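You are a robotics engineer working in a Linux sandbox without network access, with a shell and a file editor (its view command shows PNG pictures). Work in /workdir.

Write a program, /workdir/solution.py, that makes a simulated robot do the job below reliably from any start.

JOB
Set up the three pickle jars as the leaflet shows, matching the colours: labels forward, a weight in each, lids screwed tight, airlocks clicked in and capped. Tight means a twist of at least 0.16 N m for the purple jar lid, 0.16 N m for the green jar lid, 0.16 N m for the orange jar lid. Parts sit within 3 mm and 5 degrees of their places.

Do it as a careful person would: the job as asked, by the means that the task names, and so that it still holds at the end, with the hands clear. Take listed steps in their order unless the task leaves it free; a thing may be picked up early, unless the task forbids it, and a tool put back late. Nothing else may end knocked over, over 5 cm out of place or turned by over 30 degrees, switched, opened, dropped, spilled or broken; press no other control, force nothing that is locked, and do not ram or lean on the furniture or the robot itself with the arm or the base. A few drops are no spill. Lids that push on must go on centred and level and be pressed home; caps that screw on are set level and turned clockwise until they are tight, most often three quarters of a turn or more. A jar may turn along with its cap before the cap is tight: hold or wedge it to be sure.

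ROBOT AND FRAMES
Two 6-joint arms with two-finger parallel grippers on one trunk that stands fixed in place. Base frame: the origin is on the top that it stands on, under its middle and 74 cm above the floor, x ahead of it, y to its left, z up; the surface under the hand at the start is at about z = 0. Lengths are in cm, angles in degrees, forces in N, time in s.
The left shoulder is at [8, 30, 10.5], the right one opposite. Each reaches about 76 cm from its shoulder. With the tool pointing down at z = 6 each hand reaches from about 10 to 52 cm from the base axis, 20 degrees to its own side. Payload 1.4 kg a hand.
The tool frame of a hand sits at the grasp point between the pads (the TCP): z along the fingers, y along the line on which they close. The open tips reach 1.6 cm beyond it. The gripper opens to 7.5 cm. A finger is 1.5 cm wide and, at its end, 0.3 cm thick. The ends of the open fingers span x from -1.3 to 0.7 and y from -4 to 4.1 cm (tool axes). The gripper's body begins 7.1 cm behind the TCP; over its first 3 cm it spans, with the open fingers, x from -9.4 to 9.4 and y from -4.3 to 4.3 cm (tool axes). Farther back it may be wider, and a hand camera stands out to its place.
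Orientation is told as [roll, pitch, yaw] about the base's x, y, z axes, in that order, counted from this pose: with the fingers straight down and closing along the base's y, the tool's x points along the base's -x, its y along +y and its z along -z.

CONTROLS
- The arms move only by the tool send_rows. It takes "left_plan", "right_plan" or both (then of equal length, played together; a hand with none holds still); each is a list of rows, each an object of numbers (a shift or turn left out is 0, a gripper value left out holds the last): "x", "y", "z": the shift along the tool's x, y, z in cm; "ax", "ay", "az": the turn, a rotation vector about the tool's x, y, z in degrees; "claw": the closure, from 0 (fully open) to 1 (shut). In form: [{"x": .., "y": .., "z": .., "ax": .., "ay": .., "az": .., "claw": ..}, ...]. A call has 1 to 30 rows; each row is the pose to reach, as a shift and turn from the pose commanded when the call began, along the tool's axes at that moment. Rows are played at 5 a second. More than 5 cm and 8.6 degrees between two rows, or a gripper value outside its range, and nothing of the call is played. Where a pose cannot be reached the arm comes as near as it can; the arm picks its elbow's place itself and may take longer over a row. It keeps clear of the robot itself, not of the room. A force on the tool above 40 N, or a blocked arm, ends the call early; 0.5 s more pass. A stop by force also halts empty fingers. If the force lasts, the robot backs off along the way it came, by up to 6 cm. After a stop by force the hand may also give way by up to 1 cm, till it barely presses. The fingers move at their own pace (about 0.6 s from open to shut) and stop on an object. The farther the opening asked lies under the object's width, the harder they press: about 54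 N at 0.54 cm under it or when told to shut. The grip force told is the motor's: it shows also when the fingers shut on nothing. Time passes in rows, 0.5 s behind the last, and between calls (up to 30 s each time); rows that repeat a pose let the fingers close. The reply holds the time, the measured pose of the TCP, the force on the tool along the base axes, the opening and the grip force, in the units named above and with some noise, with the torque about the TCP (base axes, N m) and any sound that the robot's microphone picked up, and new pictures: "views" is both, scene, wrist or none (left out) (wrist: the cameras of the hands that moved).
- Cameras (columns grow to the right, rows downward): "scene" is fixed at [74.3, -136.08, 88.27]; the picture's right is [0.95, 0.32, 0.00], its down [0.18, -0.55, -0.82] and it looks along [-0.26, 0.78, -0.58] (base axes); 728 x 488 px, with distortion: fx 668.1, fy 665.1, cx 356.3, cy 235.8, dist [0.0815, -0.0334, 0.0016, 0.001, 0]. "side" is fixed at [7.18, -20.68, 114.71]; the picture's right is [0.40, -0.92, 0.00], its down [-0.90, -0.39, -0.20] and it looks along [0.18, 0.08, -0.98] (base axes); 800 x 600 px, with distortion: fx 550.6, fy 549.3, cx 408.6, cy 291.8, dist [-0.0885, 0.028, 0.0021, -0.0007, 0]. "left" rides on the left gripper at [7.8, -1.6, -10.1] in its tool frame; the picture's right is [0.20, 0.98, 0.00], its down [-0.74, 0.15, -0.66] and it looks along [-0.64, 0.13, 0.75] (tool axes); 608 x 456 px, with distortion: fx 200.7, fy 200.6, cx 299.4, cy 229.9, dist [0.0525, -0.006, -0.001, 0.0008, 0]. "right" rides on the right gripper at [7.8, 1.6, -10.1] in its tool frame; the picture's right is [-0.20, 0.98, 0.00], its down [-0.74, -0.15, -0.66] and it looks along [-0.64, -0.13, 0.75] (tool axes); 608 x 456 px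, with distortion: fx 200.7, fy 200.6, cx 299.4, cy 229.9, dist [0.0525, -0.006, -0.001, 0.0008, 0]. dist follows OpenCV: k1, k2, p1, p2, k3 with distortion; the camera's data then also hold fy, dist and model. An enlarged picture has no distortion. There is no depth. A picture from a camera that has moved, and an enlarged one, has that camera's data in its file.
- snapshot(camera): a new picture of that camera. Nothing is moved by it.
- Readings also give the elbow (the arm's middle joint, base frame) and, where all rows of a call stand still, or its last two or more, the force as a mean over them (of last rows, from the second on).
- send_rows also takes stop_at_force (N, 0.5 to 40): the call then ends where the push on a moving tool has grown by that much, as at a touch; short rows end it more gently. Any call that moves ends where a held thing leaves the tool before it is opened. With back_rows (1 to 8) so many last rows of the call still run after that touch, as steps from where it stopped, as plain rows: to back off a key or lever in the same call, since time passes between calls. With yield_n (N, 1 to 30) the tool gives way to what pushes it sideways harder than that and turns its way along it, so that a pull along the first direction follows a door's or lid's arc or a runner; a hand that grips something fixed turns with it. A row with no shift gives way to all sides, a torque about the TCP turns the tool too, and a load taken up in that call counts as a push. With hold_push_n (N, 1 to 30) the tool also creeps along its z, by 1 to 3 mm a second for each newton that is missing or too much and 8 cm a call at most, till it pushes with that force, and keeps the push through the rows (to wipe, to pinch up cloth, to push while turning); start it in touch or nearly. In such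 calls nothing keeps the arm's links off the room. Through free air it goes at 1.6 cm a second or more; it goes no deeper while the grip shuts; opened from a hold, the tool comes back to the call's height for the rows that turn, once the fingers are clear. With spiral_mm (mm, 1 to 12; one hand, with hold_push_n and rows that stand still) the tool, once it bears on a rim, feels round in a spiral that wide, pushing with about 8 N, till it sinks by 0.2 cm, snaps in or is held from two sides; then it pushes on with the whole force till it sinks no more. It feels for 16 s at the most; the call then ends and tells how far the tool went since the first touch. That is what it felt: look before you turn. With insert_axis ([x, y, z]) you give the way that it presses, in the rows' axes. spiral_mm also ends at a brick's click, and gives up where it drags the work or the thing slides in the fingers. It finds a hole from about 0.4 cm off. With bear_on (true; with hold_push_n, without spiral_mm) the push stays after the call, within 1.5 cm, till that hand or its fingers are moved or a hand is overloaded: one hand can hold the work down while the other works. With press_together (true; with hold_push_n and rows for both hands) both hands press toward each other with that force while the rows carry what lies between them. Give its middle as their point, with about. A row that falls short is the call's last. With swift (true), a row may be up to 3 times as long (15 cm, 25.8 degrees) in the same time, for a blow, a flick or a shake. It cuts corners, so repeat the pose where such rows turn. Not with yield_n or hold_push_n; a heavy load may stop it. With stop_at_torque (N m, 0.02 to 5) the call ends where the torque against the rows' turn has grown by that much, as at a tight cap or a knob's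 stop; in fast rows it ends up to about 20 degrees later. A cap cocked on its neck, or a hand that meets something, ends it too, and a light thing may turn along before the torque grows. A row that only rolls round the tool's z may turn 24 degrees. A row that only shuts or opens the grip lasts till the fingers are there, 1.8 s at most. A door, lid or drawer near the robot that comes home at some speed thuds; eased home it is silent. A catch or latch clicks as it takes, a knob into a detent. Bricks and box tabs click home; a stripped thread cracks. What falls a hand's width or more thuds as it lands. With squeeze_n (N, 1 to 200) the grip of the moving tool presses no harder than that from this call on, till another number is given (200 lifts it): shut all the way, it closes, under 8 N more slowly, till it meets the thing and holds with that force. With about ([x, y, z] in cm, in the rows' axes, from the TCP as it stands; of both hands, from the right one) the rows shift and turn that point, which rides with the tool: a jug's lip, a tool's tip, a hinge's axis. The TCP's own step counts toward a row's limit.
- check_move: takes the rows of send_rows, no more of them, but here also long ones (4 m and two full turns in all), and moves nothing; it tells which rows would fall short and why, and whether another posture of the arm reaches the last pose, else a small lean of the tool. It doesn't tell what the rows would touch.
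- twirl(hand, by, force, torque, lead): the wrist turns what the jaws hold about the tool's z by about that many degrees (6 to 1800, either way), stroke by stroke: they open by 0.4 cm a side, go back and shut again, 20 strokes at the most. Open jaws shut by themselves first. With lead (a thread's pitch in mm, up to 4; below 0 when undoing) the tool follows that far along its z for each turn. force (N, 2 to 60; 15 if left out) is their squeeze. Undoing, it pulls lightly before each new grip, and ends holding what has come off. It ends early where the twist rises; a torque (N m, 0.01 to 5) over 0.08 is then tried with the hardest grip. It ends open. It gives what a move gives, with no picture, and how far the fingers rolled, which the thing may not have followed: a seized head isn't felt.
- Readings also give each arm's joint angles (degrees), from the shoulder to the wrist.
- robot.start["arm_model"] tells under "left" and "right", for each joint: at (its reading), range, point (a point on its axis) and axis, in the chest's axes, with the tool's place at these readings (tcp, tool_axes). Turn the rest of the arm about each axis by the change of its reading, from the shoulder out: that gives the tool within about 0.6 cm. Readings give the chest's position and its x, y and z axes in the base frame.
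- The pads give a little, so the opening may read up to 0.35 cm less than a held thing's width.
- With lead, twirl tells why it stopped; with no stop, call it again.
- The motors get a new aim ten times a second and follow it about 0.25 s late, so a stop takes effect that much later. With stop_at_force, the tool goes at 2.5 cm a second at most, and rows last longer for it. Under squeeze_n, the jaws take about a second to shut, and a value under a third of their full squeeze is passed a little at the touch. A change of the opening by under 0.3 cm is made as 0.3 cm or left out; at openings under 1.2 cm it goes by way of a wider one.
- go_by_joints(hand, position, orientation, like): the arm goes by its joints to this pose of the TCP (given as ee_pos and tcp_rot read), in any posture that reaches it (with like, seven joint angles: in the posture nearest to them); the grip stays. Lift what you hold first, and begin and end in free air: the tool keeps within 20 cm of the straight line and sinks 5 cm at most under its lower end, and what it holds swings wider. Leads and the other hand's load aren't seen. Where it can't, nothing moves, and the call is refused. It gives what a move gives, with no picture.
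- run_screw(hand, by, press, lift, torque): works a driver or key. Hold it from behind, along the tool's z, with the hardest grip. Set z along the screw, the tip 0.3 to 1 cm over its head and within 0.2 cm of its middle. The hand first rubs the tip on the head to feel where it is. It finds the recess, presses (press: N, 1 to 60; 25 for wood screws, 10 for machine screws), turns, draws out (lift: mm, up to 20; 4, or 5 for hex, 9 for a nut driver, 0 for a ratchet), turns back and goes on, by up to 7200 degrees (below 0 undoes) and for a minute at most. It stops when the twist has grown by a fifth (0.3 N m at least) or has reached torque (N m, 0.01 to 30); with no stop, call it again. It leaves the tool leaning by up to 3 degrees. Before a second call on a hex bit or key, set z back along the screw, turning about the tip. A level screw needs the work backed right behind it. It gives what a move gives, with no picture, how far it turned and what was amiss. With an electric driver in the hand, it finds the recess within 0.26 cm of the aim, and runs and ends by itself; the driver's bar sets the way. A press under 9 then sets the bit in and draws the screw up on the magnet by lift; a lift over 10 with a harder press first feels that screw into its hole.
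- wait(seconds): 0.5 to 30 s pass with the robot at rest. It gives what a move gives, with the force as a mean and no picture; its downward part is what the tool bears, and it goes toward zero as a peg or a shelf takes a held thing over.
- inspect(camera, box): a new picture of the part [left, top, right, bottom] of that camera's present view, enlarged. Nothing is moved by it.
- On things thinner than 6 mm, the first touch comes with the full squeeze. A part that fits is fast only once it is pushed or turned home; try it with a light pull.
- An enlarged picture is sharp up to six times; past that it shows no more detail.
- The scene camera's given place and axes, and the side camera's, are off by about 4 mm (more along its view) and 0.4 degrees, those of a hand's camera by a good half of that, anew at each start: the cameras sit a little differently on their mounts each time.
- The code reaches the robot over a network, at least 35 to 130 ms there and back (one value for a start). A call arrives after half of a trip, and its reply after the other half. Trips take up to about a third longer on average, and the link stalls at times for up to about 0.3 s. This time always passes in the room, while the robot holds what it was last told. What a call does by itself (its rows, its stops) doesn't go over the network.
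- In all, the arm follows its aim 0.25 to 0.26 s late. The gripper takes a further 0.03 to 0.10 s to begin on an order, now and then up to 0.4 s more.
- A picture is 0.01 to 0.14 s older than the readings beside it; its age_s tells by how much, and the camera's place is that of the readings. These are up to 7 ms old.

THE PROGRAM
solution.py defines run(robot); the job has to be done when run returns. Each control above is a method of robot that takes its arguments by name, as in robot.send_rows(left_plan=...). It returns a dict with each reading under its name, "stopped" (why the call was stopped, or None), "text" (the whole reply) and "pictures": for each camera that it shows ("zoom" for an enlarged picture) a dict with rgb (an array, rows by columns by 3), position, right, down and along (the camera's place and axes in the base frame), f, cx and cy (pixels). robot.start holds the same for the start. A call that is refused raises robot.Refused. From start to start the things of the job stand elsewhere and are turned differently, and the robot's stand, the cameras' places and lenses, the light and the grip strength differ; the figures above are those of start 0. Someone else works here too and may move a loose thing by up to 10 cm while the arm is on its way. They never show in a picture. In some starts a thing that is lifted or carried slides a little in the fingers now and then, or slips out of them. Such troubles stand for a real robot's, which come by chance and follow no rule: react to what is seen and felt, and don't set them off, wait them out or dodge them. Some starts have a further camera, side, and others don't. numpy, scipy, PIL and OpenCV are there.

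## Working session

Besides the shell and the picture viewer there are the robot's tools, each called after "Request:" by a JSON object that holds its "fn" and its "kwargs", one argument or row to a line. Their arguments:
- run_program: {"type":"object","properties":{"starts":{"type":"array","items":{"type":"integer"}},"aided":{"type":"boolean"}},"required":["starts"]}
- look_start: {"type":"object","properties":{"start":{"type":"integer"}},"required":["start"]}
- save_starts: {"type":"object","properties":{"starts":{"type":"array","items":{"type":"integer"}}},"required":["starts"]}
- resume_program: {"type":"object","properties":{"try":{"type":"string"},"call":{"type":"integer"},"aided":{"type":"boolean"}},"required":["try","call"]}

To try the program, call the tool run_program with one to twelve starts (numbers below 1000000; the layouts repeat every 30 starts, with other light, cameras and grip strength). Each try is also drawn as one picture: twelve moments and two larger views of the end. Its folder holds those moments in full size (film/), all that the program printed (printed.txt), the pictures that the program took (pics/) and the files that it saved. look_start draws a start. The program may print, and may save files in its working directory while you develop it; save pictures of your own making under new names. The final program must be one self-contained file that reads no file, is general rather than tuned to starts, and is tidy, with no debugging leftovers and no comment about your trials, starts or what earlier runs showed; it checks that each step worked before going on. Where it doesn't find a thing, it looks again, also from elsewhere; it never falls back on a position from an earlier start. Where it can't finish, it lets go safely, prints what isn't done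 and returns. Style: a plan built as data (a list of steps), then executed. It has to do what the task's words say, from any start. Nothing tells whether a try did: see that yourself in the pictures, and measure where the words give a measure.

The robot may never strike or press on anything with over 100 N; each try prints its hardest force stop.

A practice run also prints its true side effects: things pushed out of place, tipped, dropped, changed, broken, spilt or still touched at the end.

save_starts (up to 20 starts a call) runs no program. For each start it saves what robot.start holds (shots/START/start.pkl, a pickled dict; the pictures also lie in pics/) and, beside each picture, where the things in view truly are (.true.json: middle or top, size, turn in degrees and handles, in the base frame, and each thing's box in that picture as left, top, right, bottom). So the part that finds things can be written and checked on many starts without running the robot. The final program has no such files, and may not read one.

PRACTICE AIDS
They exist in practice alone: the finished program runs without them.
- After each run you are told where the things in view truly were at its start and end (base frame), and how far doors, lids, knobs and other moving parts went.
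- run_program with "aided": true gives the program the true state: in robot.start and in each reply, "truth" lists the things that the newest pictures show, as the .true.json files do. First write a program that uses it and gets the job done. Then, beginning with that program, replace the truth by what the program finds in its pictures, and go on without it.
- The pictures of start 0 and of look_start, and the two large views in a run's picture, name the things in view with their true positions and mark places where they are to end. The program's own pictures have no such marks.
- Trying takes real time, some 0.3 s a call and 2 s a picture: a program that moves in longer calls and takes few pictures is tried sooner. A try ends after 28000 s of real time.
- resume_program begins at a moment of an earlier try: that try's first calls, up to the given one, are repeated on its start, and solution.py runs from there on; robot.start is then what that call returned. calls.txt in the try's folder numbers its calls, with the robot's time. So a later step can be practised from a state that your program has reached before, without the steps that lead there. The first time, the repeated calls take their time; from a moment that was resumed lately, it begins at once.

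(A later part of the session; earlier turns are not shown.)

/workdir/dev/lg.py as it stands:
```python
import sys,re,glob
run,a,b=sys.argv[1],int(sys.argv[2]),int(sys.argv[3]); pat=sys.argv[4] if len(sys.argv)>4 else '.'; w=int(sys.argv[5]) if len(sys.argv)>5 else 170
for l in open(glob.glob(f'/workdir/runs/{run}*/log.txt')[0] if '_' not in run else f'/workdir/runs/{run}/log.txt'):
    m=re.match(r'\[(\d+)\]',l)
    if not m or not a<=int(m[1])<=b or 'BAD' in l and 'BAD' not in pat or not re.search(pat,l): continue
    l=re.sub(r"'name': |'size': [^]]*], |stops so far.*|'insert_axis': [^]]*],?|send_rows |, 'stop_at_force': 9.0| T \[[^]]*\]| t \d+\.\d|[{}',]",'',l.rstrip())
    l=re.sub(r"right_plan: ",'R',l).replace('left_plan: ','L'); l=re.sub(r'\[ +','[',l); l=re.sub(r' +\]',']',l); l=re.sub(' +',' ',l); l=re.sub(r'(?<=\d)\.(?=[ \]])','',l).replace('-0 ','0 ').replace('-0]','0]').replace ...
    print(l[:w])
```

View /workdir/runs/036_start70/film.png

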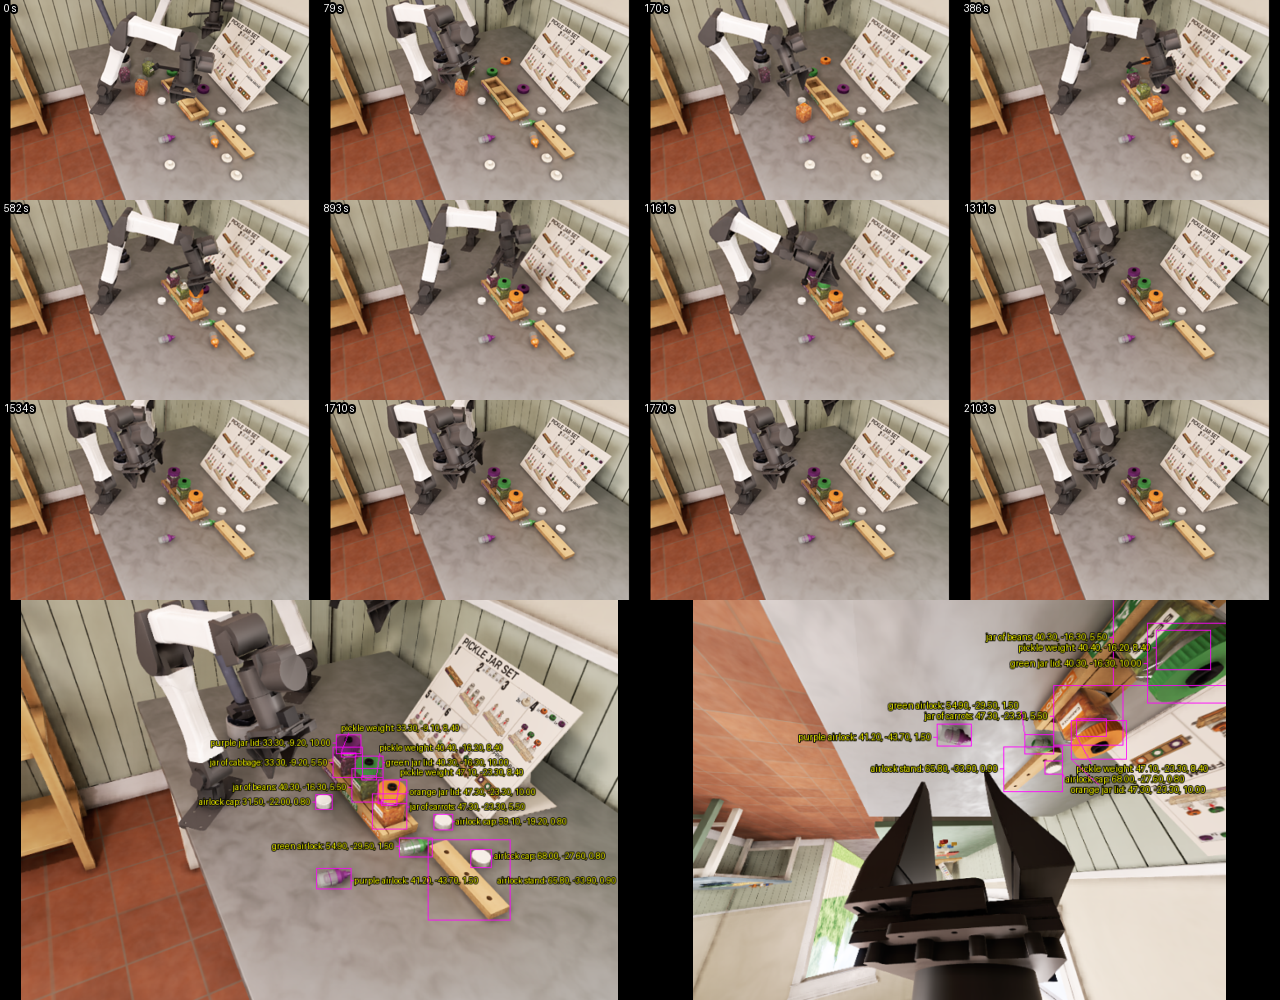

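```bash
cd /workdir/dev; python lg.py 036_start70 683 756 . 190 | cut -c1-190; ls ../runs/036_start70/fits | grep -E "^0(68[5-9]|69[0-9]|74[0-5])"
```

```text
[683] R30 pos [46.82 -23.52 17.57] F [2.5 -0.5 1.2] w 2.9 36.7
[684] R1 pos [46.82 -23.43 16.99] F [-0.4 0.0 0.8] w 2.9 36.7
[685] held orange airlock ok q 0.42 vis 0.76 moved [-0.1 0 0.1 0.2 0.3 0] at [47.53 -23.39 16.71] lean 0.5 err [0.13 0.01 0.01] tilt 1 yaw -149.0 147 right
[686] sight_rack rack NO q 0.00 vis 0.00 moved [0 0 0 0 0 0] at [40.36 -16.35 1.2] lean 0.0 right
[687] m orange lid NO q 0.23 vis 0.91 moved [0.4 0.8 -0.6 -2.8 4.7 0] at [48.37 -23.13 9.38] lean 5.4 err [0.97 0.17 -0.62] tilt 0 yaw -129.0 -45 right
[688] R3 pos [46.76 -23.31 15.6] F [-0.7 -1.0 1.6] w 2.9 36.4
[689] R1 pos [46.75 -23.42 15.62] F [-1.3 -0.5 -1.3] w 2.9 37.1
[690] R1 pos [46.75 -23.41 15.63] F [-1.4 0.4 -0.2] w 2.9 36.9
[691] R1 pos [46.7 -23.47 15.4] F [1.2 0.0 1.0] w 2.9 36.6
[692] held orange airlock ok q 0.43 vis 0.76 moved [0 0 0 0.1 0 0] at [47.41 -23.4 15.07] lean 0.1 err [0.11 -0.2 -0.03] tilt 0 yaw -149.0 3 right
[693] sight_rack rack NO q 0.00 vis 0.00 moved [0 0 0 0 0 0] at [40.36 -16.35 1.2] lean 0.0 right
[694] m orange lid ok q 0.54 vis 1.00 moved [0.5 0.4 -0.2 -0.3 1.4 0] at [48.09 -23.43 9.8] lean 1.4 err [0.69 -0.13 -0.2] tilt 0 yaw -129.0 -45 right
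[695] R2 pos [47.06 -23.52 15.24] F [-2.1 -0.3 -0.1] w 2.9 36.8
[696] R1 pos [47.2 -23.55 15.24] F [-0.5 0.0 0.5] w 2.9 36.8
[697] R1 pos [47.28 -23.46 15.25] F [-1.6 -0.5 0.5] w 2.9 37.2
[698] held orange airlock ok q 0.42 vis 0.76 moved [0 0 0 0.1 0 0] at [48.04 -23.38 14.94] lean 0.1 err [0.14 -0.08 -0.06] tilt 0 yaw -149.0 142 right
[699] R1 pos [47.34 -23.44 15.14] F [0.2 -0.8 1.2] w 2.9 36.4
[700] R1 pos [47.29 -23.51 15.0] F [0.8 0.9 0.3] w 2.9 36.9
[701] R2 pos [47.58 -23.52 14.77] F [-0.6 -0.1 2.5] w 2.9 37.0
[702] R2 pos [47.61 -23.47 14.72] F [-0.2 0.0 4.2] w 2.9 36.8
[703] R2 pos [47.61 -23.41 14.69] F [0.1 -0.1 3.2] w 2.9 36.7
[704] R2 pos [47.6 -23.38 14.64] F [0.0 0.0 4.8] w 2.9 36.8
[705] R2 pos [47.56 -23.44 14.59] F [0.7 0.2 5.6] w 2.9 37.0
[706] R2 pos [47.48 -23.46 14.58] F [3.3 0.3 5.2] w 2.9 37.0
[707] R1 pos [47.48 -23.4 14.56] F [1.1 -0.1 7.2] w 2.9 37.0
[707] SINK orange airlock False [0.24 0.09 0.68]
[708] R2 pos [47.23 -23.49 14.77] F [2.0 -0.1 1.7] w 2.9 37.0
[709] R2 pos [46.65 -23.51 14.32] F [2.7 0.1 -0.1] w 2.9 37.1
[710] ~ pickle weight [47.4 -23.3 8.4] -> [47.1 -23.4 8.5] yaw -43.0 -42.0 tilt 1
[710] ~ jar of carrots [47.4 -23.3 5.5] -> [47.2 -23.4 5.6] yaw -46.0 -45.0 tilt 1
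[710] ~ orange jar lid [47.4 -23.3 10.0] -> [47.1 -23.4 10.1] yaw -129.0 -128.0 tilt 1
[710] held orange airlock ok q 0.36 vis 0.76 moved [0 0 0 0 0 0] at [47.35 -23.43 13.91] lean 3.6 err [0.15 -0.03 -0.09] tilt 4 yaw -149.0 6 right
[711] sight_rack rack NO q 0.00 vis 0.00 moved [0 0 0 0 0 0] at [40.36 -16.35 1.2] lean 0.0 right
[712] m orange lid ok q 0.60 vis 0.93 moved [0.2 0.2 -0.2 0 1.4 0] at [47.79 -23.39 9.8] lean 1.4 err [0.69 0.01 -0.3] tilt 1 yaw -128.0 -45 right
[713] R2 pos [46.57 -23.46 14.36] F [2.7 -0.3 -0.2] w 2.9 36.9
[714] R2 pos [46.97 -23.46 15.18] F [1.7 0.1 -0.8] w 2.9 36.7
[715] ~ pickle weight [47.1 -23.4 8.5] -> [47.2 -23.3 8.4] yaw -42.0 -42.0 tilt 0
[715] ~ jar of carrots [47.2 -23.4 5.6] -> [47.3 -23.3 5.5] yaw -45.0 -45.0 tilt 0
[715] ~ orange jar lid [47.1 -23.4 10.1] -> [47.3 -23.3 10.0] yaw -128.0 -128.0 tilt 0
[715] held orange airlock ok q 0.42 vis 0.76 moved [0 0 0 0.1 0 0.1] at [47.71 -23.38 14.88] lean 0.3 err [0.11 -0.08 -0.02] tilt 0 yaw -149.0 98 right
[716] sight_rack rack NO q 0.00 vis 0.00 moved [0 0 0 0 0 0] at [40.36 -16.35 1.2] lean 0.0 right
[717] m orange lid ok q 0.60 vis 1.00 moved [0.3 0.4 -0.2 -1 1.8 0] at [47.93 -23.34 9.81] lean 2.1 err [0.63 -0.04 -0.19] tilt 0 yaw -128.0 -45 right
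[718] R1 pos [47.1 -23.49 15.3] F [-1.6 0.4 -0.6] w 2.9 36.9
[719] R1 pos [47.1 -23.49 15.31] F [0.0 -0.4 0.2] w 2.9 36.6
[720] R1 pos [47.07 -23.32 15.29] F [-1.7 0.2 0.1] w 2.9 36.8
[721] held orange airlock ok q 0.42 vis 0.76 moved [0 0 0 0 -0.1 0] at [47.81 -23.24 14.99] lean 0.1 err [0.11 -0.04 -0.01] tilt 0 yaw -149.0 115 right
[722] R1 pos [47.15 -23.35 15.2] F [-1.9 -1.1 -0.6] w 2.9 36.8
[723] R1 pos [47.26 -23.43 15.08] F [0.3 0.4 2.0] w 2.9 36.6
[724] R1 pos [47.16 -23.36 14.92] F [0.9 0.4 0.4] w 2.9 37.0
[725] R2 pos [47.32 -23.33 14.77] F [-1.1 -0.4 3.0] w 2.9 37.1
[726] R2 pos [47.36 -23.34 14.72] F [-2.0 -1.2 4.2] w 2.9 36.9
[727] R2 pos [47.4 -23.42 14.71] F [-3.5 0.1 4.2] w 2.9 36.9
[728] R2 pos [47.36 -23.31 14.67] F [-2.5 -0.6 5.1] w 2.9 36.4
[729] R2 pos [47.35 -23.28 14.62] F [-3.8 -0.7 7.4] w 2.9 36.8
[730] R2 pos [47.38 -23.43 14.58] F [-2.5 -0.8 8.7] w 2.9 36.5
[731] R2 pos [47.33 -23.33 14.56] F [0.3 1.1 8.8] w 2.9 37.2
[731] SINK orange airlock False [0.28 0.07 0.67]
[732] R2 pos [47.17 -23.48 14.74] F [0.0 0.0 1.8] w 2.9 36.9
[733] R2 pos [46.51 -23.38 14.55] F [2.3 -0.4 -0.7] w 2.9 36.8
[734] ~ pickle weight [47.2 -23.3 8.4] -> [47.0 -23.3 8.5] yaw -42.0 -42.0 tilt 2
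[734] ~ jar of carrots [47.3 -23.3 5.5] -> [47.2 -23.3 5.6] yaw -45.0 -45.0 tilt 2
[734] ~ orange jar lid [47.3 -23.3 10.0] -> [47.0 -23.3 10.1] yaw -128.0 -128.0 tilt 2
[734] held orange airlock ok q 0.38 vis 0.76 moved [0 0 0 -0.1 -0.2 0.2] at [47.21 -23.28 14.13] lean 3.6 err [0.11 0.02 -0.07] tilt 4 yaw -149.0 8 right
[735] sight_rack rack NO q 0.00 vis 0.00 moved [0 0 0 0 0 0] at [40.36 -16.35 1.2] lean 0.0 right
[736] m orange lid ok q 0.51 vis 1.00 moved [-0.2 0.1 -0.2 -1.9 1.7 0] at [47.46 -23.18 9.79] lean 2.5 err [0.46 0.12 -0.31] tilt 2 yaw -128.0 -45 right
[737] R2 pos [46.6 -23.38 14.63] F [1.7 0.1 1.1] w 2.9 37.0
[738] R2 pos [46.69 -23.32 14.88] F [-0.6 0.1 1.1] w 2.9 36.5
[739] R1 pos [46.9 -23.15 15.22] F [-0.3 0.2 1.0] w 2.9 36.6
[740] ~ pickle weight [47.0 -23.3 8.5] -> [47.2 -23.3 8.4] yaw -42.0 -42.0 tilt 0
[740] ~ jar of carrots [47.2 -23.3 5.6] -> [47.3 -23.3 5.5] yaw -45.0 -45.0 tilt 0
[740] ~ orange jar lid [47.0 -23.3 10.1] -> [47.3 -23.3 10.0] yaw -128.0 -128.0 tilt 0
[740] held orange airlock ok q 0.43 vis 0.76 moved [0 0 0.1 0.1 0.4 0.1] at [47.62 -23.07 14.96] lean 0.5 err [0.12 0.03 -0.04] tilt 0 yaw -149.0 -176 right
[741] sight_rack rack NO q 0.00 vis 0.00 moved [0 0 0 0 0 0] at [40.36 -16.35 1.2] lean 0.0 right
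[742] m orange lid ok q 0.60 vis 1.00 moved [0.3 0.6 -0.3 -0.3 2.4 0] at [48.1 -23.19 9.73] lean 2.4 err [0.8 0.11 -0.27] tilt 0 yaw -128.0 -45 right
[743] R2 pos [47.44 -23.27 15.29] F [-1.2 0.2 -0.9] w 2.9 36.9
[744] R1 pos [47.53 -23.25 15.08] F [-1.7 -0.1 0.2] w 2.9 36.1
[745] held orange airlock ok q 0.43 vis 0.76 moved [0.1 0 0 0 0.1 0] at [48.24 -23.18 14.79] lean 0.1 err [0.14 -0.18 -0.01] tilt 0 yaw -149.0 124 right
[746] R1 pos [47.62 -23.25 15.12] F [-1.3 0.1 0.2] w 2.9 37.0
[747] R1 pos [47.56 -23.23 14.96] F [0.2 1.1 0.7] w 2.9 36.8
[748] R2 pos [47.74 -23.14 14.78] F [1.3 0.0 2.4] w 2.9 36.6
[749] R2 pos [47.92 -23.13 14.74] F [-4.2 -0.4 3.1] w 2.9 36.5
[750] R2 pos [47.71 -23.17 14.27] F [2.2 0.0 1.4] w 2.9 36.5
[751] R1 pos [47.71 -23.16 14.27] F [1.6 0.5 1.7] w 2.9 36.6
[752] R1 pos [47.72 -23.19 14.22] F [1.1 0.4 1.7] w 2.9 36.5
[753] R1 pos [47.71 -23.2 14.21] F [3.5 0.0 3.3] w 2.9 36.5
[754] R1 pos [47.73 -23.26 14.19] F [2.0 0.6 2.9] w 2.9 37.2
[754] SINK orange airlock True [0.22 -0.02 0.37]
[755] R3 squeeze_n: 1 pos [47.63 -23.28 14.08] F [1.24 0.46 3.39] w 2.96 5.0
[756] R2 pos [46.69 -23.5 12.33] F [-0.16 0.26 1.27] w 4.56 0.1 heard: thud
0685_measure_held_airlock.jpg
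0685_measure_held_airlock.pkl
0686_sight_rack_rack.jpg
0686_sight_rack_rack.pkl
0687_measure_lid.jpg
0687_measure_lid.pkl
0692_measure_held_airlock.jpg
0692_measure_held_airlock.pkl
0693_sight_rack_rack.jpg
0693_sight_rack_rack.pkl
0694_measure_lid.jpg
0694_measure_lid.pkl
0698_measure_held_airlock.jpg
0698_measure_held_airlock.pkl
0740_measure_held_airlock.jpg
0740_measure_held_airlock.pkl
0741_sight_rack_rack.jpg
0741_sight_rack_rack.pkl
0742_measure_lid.jpg
0742_measure_lid.pkl
0745_measure_held_airlock.jpg
0745_measure_held_airlock.pkl
```

```bash
cd /workdir && wc -l src/*.py && cat src/a_geometry.py src/b_robot.py src/c_things.py
```

```text
   176 src/a_geometry.py
   110 src/b_robot.py
   122 src/c_things.py
   296 src/d_vision.py
   162 src/e_finding.py
   193 src/f_arm.py
   314 src/g_planning.py
   199 src/h_bench.py
   284 src/i_finder.py
   216 src/j_handling.py
   317 src/k_job.py
  2389 total
"""Set up three pickle jars in their rack: jars, weights, lids, airlocks, caps.

Lengths are in cm and angles in degrees. A pose is a 4 x 4 matrix in the base
frame; most functions also take stacks of poses.
"""
import collections
import contextlib
import functools
import itertools
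import math
from dataclasses import dataclass, field

import cv2
import numpy as np
from scipy.spatial import ConvexHull
from scipy.spatial.transform import Rotation

X, Y, Z = np.eye(3)


class Trouble(Exception):
    """A step did not go as it should; the text says how."""


class NotFound(Trouble):
    """A whole search has not turned up all the parts."""


class Askew(Trouble):
    """The arm cannot make up for the way its load sits in the fingers."""


# ---------------------------------------------------------------- geometry

def norm(vector):
    return np.linalg.norm(vector, axis=-1)


def unit(vector):
    return vector / np.maximum(norm(vector), 1e-9)[..., None]


def ramp(value, zero, one):
    return np.clip((value - zero) / (one - zero), 0, 1)


def grid(*axes):
    """All combinations of the axes' values, one to a row."""
    return np.stack(np.meshgrid(*axes, indexing='ij'), -1).reshape(-1, len(axes)).astype(float)


def frame(position=(0, 0, 0), turn=(0, 0, 0)):
    """The pose with this position and rotation vector."""
    position, turn = np.broadcast_arrays(np.asarray(position, float), np.asarray(turn, float))
    pose = np.zeros(turn.shape[:-1] + (4, 4))
    matrix = Rotation.from_rotvec(np.radians(turn).reshape(-1, 3)).as_matrix()
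    pose[..., :3, :3] = matrix.reshape(turn.shape + (3,))
    pose[..., :3, 3] = position
    pose[..., 3, 3] = 1
    return pose


def spin(axis, angle):
    return frame(turn=np.multiply.outer(angle, axis))


def place(pose):
    return pose[..., :3, 3]


def turn_of(pose):
    turn = Rotation.from_matrix(pose[..., :3, :3].reshape(-1, 3, 3)).as_rotvec(degrees=True)
    return turn.reshape(pose.shape[:-2] + (3,))


def between(start, end):
    """Shift and turn from one pose to another, in the first one's axes."""
    step = np.linalg.inv(start) @ end
    return np.concatenate([place(step), turn_of(step)], -1)


def apply(pose, points):
    return points @ np.swapaxes(pose[..., :3, :3], -1, -2) + place(pose)[..., None, :]


def to_local(pose, points):
    return (points - place(pose)) @ pose[:3, :3]


def moved(pose, shift):
    return frame(shift) @ pose


def turned(pose, turn, about):
    """The pose turned by a rotation vector of the base frame about a point."""
    return frame(about, turn) @ frame(-np.asarray(about)) @ pose


def swung(pose, angles):
    """The pose turned about the vertical through its origin."""
    return turned(pose, np.multiply.outer(angles, Z), place(pose))


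def lean(pose):
    """The angle between the pose's z and the vertical."""
    return np.degrees(np.arccos(np.clip(pose[..., 2, 2], -1, 1)))


def righting(pose):
    """The smallest turn that makes the pose's z vertical."""
    return unit(np.cross(pose[..., :3, 2], Z)) * lean(pose)[..., None]


def bearing(vector):
    return np.degrees(np.arctan2(vector[..., 1], vector[..., 0]))


def wrapped(angle):
    return (angle + 180) % 360 - 180


def line(start, end, step=1.5, turn_step=5):
    """Poses along the straight way from start (left out) to end."""
    way = between(start, end)
    count = max(1, math.ceil(max(norm(way[:3]) / step, norm(way[3:]) / turn_step)))
    part = np.arange(1, count + 1)[:, None] / count
    return start @ frame(part * way[:3], part * way[3:])


@dataclass
class Solid:
    """An obstacle: a box whose edges along z are rounded, at most to a cylinder."""
    pose: np.ndarray
    half: np.ndarray
    rounding: float = 0.0

    def at(self, pose):
        return Solid(pose @ self.pose, self.half, self.rounding)

    def distance(self, points):
        out = np.abs(to_local(self.pose, points)) - self.half
        side = norm(np.maximum(out[..., :2] + self.rounding, 0)) - self.rounding
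        return np.hypot(np.maximum(side, 0), np.maximum(out[..., 2], 0))

    def points(self):
        """Points all over its walls."""
        around = np.linspace(0, 2 * np.pi, 16, endpoint=False) + np.pi / 16
        ways = np.c_[np.cos(around), np.sin(around)]
        rim = np.sign(ways) * (self.half[:2] - self.rounding) + self.rounding * ways
        levels = np.linspace(-self.half[2], self.half[2], 2 + int(self.half[2]))
        return apply(self.pose, np.vstack([np.c_[rim, np.full(16, z)] for z in levels]))


def block(half_x, half_y, low, high, rounding=0.0):
    return Solid(frame([0, 0, (low + high) / 2]), np.array([half_x, half_y, (high - low) / 2]), rounding)


def drum(radius, low, high):
    return block(radius, radius, low, high, radius)


def clearance(balls, solids, enough=4.0):
    """The least gap between each set of balls (x, y, z, radius) and the solids."""
    flat = balls.reshape(-1, 4)
    gap = np.full(len(flat), float(enough))
    low, high = (flat[:, :3] - flat[:, 3:]).T.copy(), (flat[:, :3] + flat[:, 3:]).T.copy()
    for solid in solids:
        middle, size = place(solid.pose), np.abs(solid.pose[:3, :3]) @ solid.half + enough
        near = np.flatnonzero((low[0] < middle[0] + size[0]) & (high[0] > middle[0] - size[0])
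                              & (low[1] < middle[1] + size[1]) & (high[1] > middle[1] - size[1])
                              & (low[2] < middle[2] + size[2]))
        if len(near):
            gap[near] = np.minimum(gap[near], solid.distance(flat[near, :3]) - flat[near, 3])
    return gap.reshape(balls.shape[:-1]).min(-1)


# ---------------------------------------------------------------- the robot's build

SHOULDER, UPPER_ARM, FOREARM, WRIST, HAND, TCP_OFFSET, ELBOW_BEND = 2.0, 26.4, 25.22, 7.4, 16.62, 4.4, 13.78
BASES = {'left': np.array([6, 30, 10.5]), 'right': np.array([6, -30, 10.5])}
JOINT_LOW = np.array([-148, -40, ELBOW_BEND + 15, -88, -80, -118])  # a straighter elbow makes the arm sway
JOINT_HIGH = np.array([148, 118, 175, 88, 80, 118])
JOINT_GIVE = np.array([0.15, 0.15, 0.2, 4.8, 4.4, 4.4])  # degrees per N m
FULLY_OPEN = 7.5
FINGERS_DOWN = spin(Y, 180)

# Balls (x, y, z, radius) that cover upper arm, forearm and wrist, each in its link's frame.
LINK_BALLS = [np.array([(0, 0, z, 4.5) for z in (16, 21)] + [(0, 0, UPPER_ARM, 5.5)]),
              np.array([(0, 0, z, 3.8) for z in (6, 11, 16, 21, FOREARM)]),
              np.array([(-4, 0, 3, 3.6), (-6, 0, WRIST, 3.7), (-2, 0, WRIST, 3.6)])]
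# The same for the gripper's motor, rails, camera stalk and camera, in the tool frame.
BODY_BALLS = np.array([(-4.4, 0, z, 3.2) for z in (-11, -14, -17)] + [(-8.4, 0, -10.3, 2.0)]
                      + [(x, y, -8.2, 1.1) for x in (-8.9, -6, -3.2, -0.4) for y in (-3.5, -1.2, 1.2, 3.5)]
                      + [(x, 0, -12, 1.0) for x in (0, 2, 4, 6)])
CAMERA_BALLS = {'left': (8.6, -1.7, -11, 1.7), 'right': (8.6, 1.7, -11, 1.7)}
# Cuts through a finger: z, the x of its sloped edge, its thickness. Its straight edge is at x = 0.7.
FINGER_CUTS = np.array([(1.6, -0.75, 0.3), (0.6, -1.7, 0.4), (-0.4, -2.6, 0.55), (-1.4, -3.5, 0.65),
                        (-2.6, -4.6, 1.1), (-3.8, -5.7, 1.6), (-4.8, -7.8, 2.0), (-5.9, -9.8, 2.4),
                        (-7.2, -9.8, 2.4)])


def facing(azimuth, tilt, roll=0):
    """The tool's orientation with level pads and the fingers tilted from straight down toward an azimuth."""
    return spin(Z, azimuth) @ spin(-Y, tilt) @ FINGERS_DOWN @ spin(Z, roll)


def links(hand, joints):
    """The poses of upper arm, forearm, wrist and tool."""
    q = np.moveaxis(joints, -1, 0)[..., None]
    upper = frame(BASES[hand], q[0] * Z) @ frame(SHOULDER * X, q[1] * Y)
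    fore = upper @ frame(UPPER_ARM * Z, (q[2] - ELBOW_BEND) * Y)
    wrist = fore @ frame(FOREARM * Z, (q[3] + ELBOW_BEND) * Y)
    tool = wrist @ frame(WRIST * Z, q[4] * X) @ spin(Z, q[5][..., 0]) @ frame([TCP_OFFSET, 0, HAND])
    return upper, fore, wrist, tool


def forward(hand, joints):
    return links(hand, joints)[-1]


def backward(hand, tool, straightest=ELBOW_BEND):
    """The joint angles for a tool pose; a pose that is too far is drawn in toward the shoulder."""
    centre = place(tool) - tool[..., :3, :3] @ [TCP_OFFSET, 0, HAND] - BASES[hand]
    heading = bearing(centre)
    axes = spin(-Z, heading) @ tool
    side = np.arcsin(np.clip(-axes[..., 1, 2], -1, 1))
    pitch = np.arctan2(axes[..., 0, 2], axes[..., 2, 2]) % (2 * np.pi)
    roll = np.arctan2(axes[..., 1, 0], axes[..., 1, 1])
    out = norm(centre[..., :2]) - SHOULDER - WRIST * np.sin(pitch)
    up = centre[..., 2] - WRIST * np.cos(pitch)
    stretch = (out ** 2 + up ** 2 - UPPER_ARM ** 2 - FOREARM ** 2) / (2 * UPPER_ARM * FOREARM)
    bend = np.arccos(np.clip(stretch, -1, math.cos(math.radians(straightest - ELBOW_BEND))))
    shoulder = np.arctan2(out, up) - np.arctan2(FOREARM * np.sin(bend), UPPER_ARM + FOREARM * np.cos(bend))
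    joints = np.degrees(np.stack([np.radians(heading), shoulder, bend, pitch - shoulder - bend, side, roll], -1))
    return joints + [0, 0, ELBOW_BEND, -ELBOW_BEND, 0, 0]


def strained(hand, joints, force):
    """The pose to command so that the soft joints stay where they are while the fingertips exert a force."""
    tips = place(forward(hand, joints + np.vstack([np.zeros(6), 1e-3 * np.eye(6)])) @ frame(Z))
    levers = (tips[1:] - tips[0]) / math.radians(1e-3) / 100
    return forward(hand, joints + JOINT_GIVE * (levers @ force))


def finger_points(opening):
    """Points on the two fingers, in the tool frame."""
    one = np.array([(x, opening / 2 + y, z) for z, edge, thick in FINGER_CUTS
                    for x, y in ((0.7, 0), (0.7, thick), (edge, 0), (edge, thick), (edge / 2, thick))])
    return one, one * [1, -1, 1]


def hand_balls(hand, opening):
    fingers = np.vstack(finger_points(opening))
    return np.vstack([np.c_[fingers, np.zeros(len(fingers))], BODY_BALLS, CAMERA_BALLS[hand]])


def carried(pose, balls):
    points = apply(pose, balls[:, :3])
    return np.concatenate([points, np.broadcast_to(balls[:, 3:], points.shape[:-1] + (1,))], -1)


def arm_balls(hand, joints):
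    return np.concatenate([carried(*pair) for pair in zip(links(hand, joints), LINK_BALLS)], -2)


# The camera pole, and the arms' pedestals with their plates.
ROBOT_SOLIDS = [drum(4.8, 0, 6), drum(3.2, 0, 90)] + [
    solid.at(frame(base * [1, 1, 0])) for base in BASES.values() for solid in (drum(5.2, 0, 14), block(3.8, 10.2, 0, 1.2))]


def joint_errors(joints, errors):
    """How far the joints truly stand from their readings: an offset each, and a sag under the arm's weight."""
    q = np.radians(np.moveaxis(joints, -1, 0))
    pitch = q[1] + q[2] + q[3]
    hand = np.sin(pitch) * (0.6 + 0.4 * np.cos(q[4]))
    elbow = np.sin(q[1] + q[2] - math.radians(ELBOW_BEND)) + 0.3 * hand
    none = np.zeros_like(pitch)
    loads = np.stack([none, np.sin(q[1]) + 0.6 * elbow - 1, elbow - 1, hand, np.cos(pitch) * np.sin(q[4]),
                      np.sin(pitch) * np.sin(q[5])], -1)
    return errors[..., :6] + errors[..., 6:12] * loads


# The spread of these errors, and of the shift and turn of the hand's camera on its mount.
ERROR_SPREAD = [0.7, 0.7, 0.9, 2.8, 2.8, 2.8] + [0.01, 0.5, 0.8, 1.2, 0.8, 0.6] + [0.28] * 3 + [0.25] * 3


# ---------------------------------------------------------------- the things

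COLOURS = ('purple', 'green', 'orange')
PARTS = ('jar', 'weight', 'lid', 'airlock', 'cap')
ROUND = ('weight', 'lid', 'cap')
POCKETS = (-10.0, 0.0, 10.0)
POCKET_FLOOR, RACK_TOP = 0.8, 2.5


def rings(*cuts):
    """Points on circles (radius, z) about the z axis."""
    around = np.linspace(0, 2 * np.pi, 48, endpoint=False)
    return np.vstack([np.c_[r * np.cos(around), r * np.sin(around), np.full(48, z)] for r, z in cuts])


def slab(xs, ys, zs):
    """Points along the long edges of a box."""
    return grid(np.linspace(*xs, 16), ys, zs)


def rounded_square(half, rounding, zs):
    return np.vstack([rings(*((rounding, z) for z in zs)) + corner
                      for corner in grid((-1, 1), (-1, 1), (0,)) * (half - rounding)])


@dataclass
class Shape:
    """A kind of thing. Its origin is the middle of its foot (an airlock's tip), with z up when it is fitted."""
    solids: list  # what it fills
    pieces: list  # convex pieces whose outlines show in a picture: (points, how the inside looks)
    middle: float = 0.0  # z of its middle
    grip_z: float = 0.0  # z at which the fingers take it
    grip_width: float = 0.0
    seat: float = 0.0  # z of its origin over the table when it is fitted
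    entry: float = 0.0  # how far above its seat it begins to go in
    period: float = 1.0  # the least turn about z after which its outline is the same
    tilts: tuple = (0,)  # the leans at which it can rest on the table, the usual one first


LABEL = grid((-1.85, 1.85), (-2.8,), (3.22, 4.96))  # the white field on a jar's front
FACES = spin(Z, np.arange(0, 360, 90))
BOARD = frame([0, -9.5, 0], [-29, 0, 0])
SHAPES = {
    'jar': Shape([block(2.8, 2.8, 0, 7.2, 0.5), drum(2.8, 0, 7.2), drum(2.55, 7.2, 9.4)],
                 [(rounded_square(2.6, 0.7, (0.3, 6.35)), 'pickles'), (rounded_square(2.8, 0.75, (0, 6.8)), 'glass'),
                  (rings((2.5, 7.6), (2.5, 9.4)), 'glass'), *((label, 'label') for label in apply(FACES, LABEL))],
                 4.0, 4.8, 5.6, POCKET_FLOOR, 1.7, period=90, tilts=(0, 90)),
    'weight': Shape([drum(1.9, 0, 0.9), drum(0.8, 0.9, 2.45)],
                    [(rings((1.75, 0), (1.9, 0.15), (1.9, 0.75), (1.75, 0.9)), 'pale'),
                     (rings((0.78, 2.0), (0.8, 2.2), (0.62, 2.45)), 'knob')],
                    1.0, 2.0, 1.6, 7.2, 3.0, tilts=(0, 127)),
    'lid': Shape([drum(2.95, 0, 1.8), drum(1.0, 1.8, 2.4)],
                 [(rings((2.94, 0), (2.95, 1.83)), 'paint'), (rings((2.95, 1.83)), 'top'),
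                  (rings((0.99, 1.83), (0.97, 2.4)), 'dark'), (rings((2.62, 0)), 'cavity')],
                 1.2, 1.35, 5.8, 8.8, 1.4, tilts=(0, 90, 180)),
    'airlock': Shape([drum(0.45, 0, 0.9), drum(0.9, 0.9, 1.7), drum(1.5, 1.7, 6.7)],
                     [(rings((0.28, 0), (0.42, 0.35), (0.42, 0.72)), 'plastic'), (rings((0.78, 0.9), (0.78, 1.5)), 'plastic'),
                      (rings((0.78, 1.5), (1.48, 2.3), (1.48, 3.1)), 'plastic'), (rings((0.8, 3.1), (0.8, 5.4)), 'plastic'),
                      (rings((1.48, 4.55), (1.48, 4.7)), 'thin plastic'), (rings((1.48, 3.1), (1.48, 6.7)), 'glass')],
                     3.35, 4.2, 2.96, 10.3, 0.9, tilts=(90,)),
    'cap': Shape([drum(1.9, 0, 1.6)],
                 [(rings((1.88, 0), (1.88, 1.5), (1.8, 1.6)), 'pale'), (rings((1.82, 1.58)), 'bright'),
                  (rings((1.6, 0)), 'cavity')], 0.8, 1.35, 3.76, 15.7, 1.3, tilts=(0, 90, 180)),
    'rack': Shape([block(15, 4.5, 0, RACK_TOP), block(17.5, 1.3, 0, 0.3), block(16.8, 0.5, 0, 0.5)],
                  [(slab((-15, 15), (side * 2.9, side * 4.5), (0, RACK_TOP)), 'wood') for side in (-1, 1)]
                  + [(slab((-14.8, 14.8), (-3, 3), (0, RACK_TOP)), 'wood')]
                  + [(slab((x - 3.08, x + 3.08), (-3.08, 3.08), (RACK_TOP,)), 'hollow') for x in POCKETS],
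                  1.2, period=180),
    'stand': Shape([block(9.5, 2.2, 0, 1.8), *(drum(2.2, 0, 1.8).at(frame(x * X)) for x in range(-6, 7, 3))],
                   [(slab((-9.5, 9.5), (-2.2, 2.2), (0, 1.8)), 'wood')], 0.9, 1.35, 4.4, period=180),
    'leaflet': Shape([Solid(BOARD @ frame([0, 5, 15]), np.array([21, 5, 15.5]))],
                     [(apply(BOARD, slab((-21, 21), (0,), (0, 30.4))), 'bright')], 13.0, period=360),
}


@dataclass(eq=False)
class Thing:
    kind: str
    colour: str
    pose: np.ndarray
    pocket: str = None  # the colour of the jar that it has been fitted to
    labels: np.ndarray = field(default_factory=lambda: np.zeros(4))  # the evidence for a label on each of a jar's faces
    turned: float = 0.0  # how far a lid has been screwed on
    clicked: bool = False

    def __str__(self):
        return f'{self.colour or ""} {self.kind}'.strip()

    @property
    def shape(self):
        return SHAPES[self.kind]

    @property
    def middle(self):
        return place(self.pose) + self.shape.middle * self.pose[:3, 2]

    @property
    def loose(self):
        return self.kind in (*PARTS, 'stand') and not self.pocket

    @property
    def upset(self):
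        return self.kind != 'airlock' and lean(self.pose) > 60

    def solids(self, pose=None):
        return [solid.at(self.pose if pose is None else pose) for solid in self.shape.solids]

    def points(self, pose=None):
        return np.vstack([solid.points() for solid in self.solids(pose)])


def stance(kind, tilt):
    """The pose of a thing that leans so on the table, with its middle over the origin."""
    shape = SHAPES[kind]
    pose = spin(Y, -tilt) @ frame(-shape.middle * Z)
    return moved(pose, -min(apply(pose, points)[:, 2].min() for points, _ in shape.pieces) * Z)


def solids_of(things):
    return [solid for thing in things for solid in thing.solids()]
```

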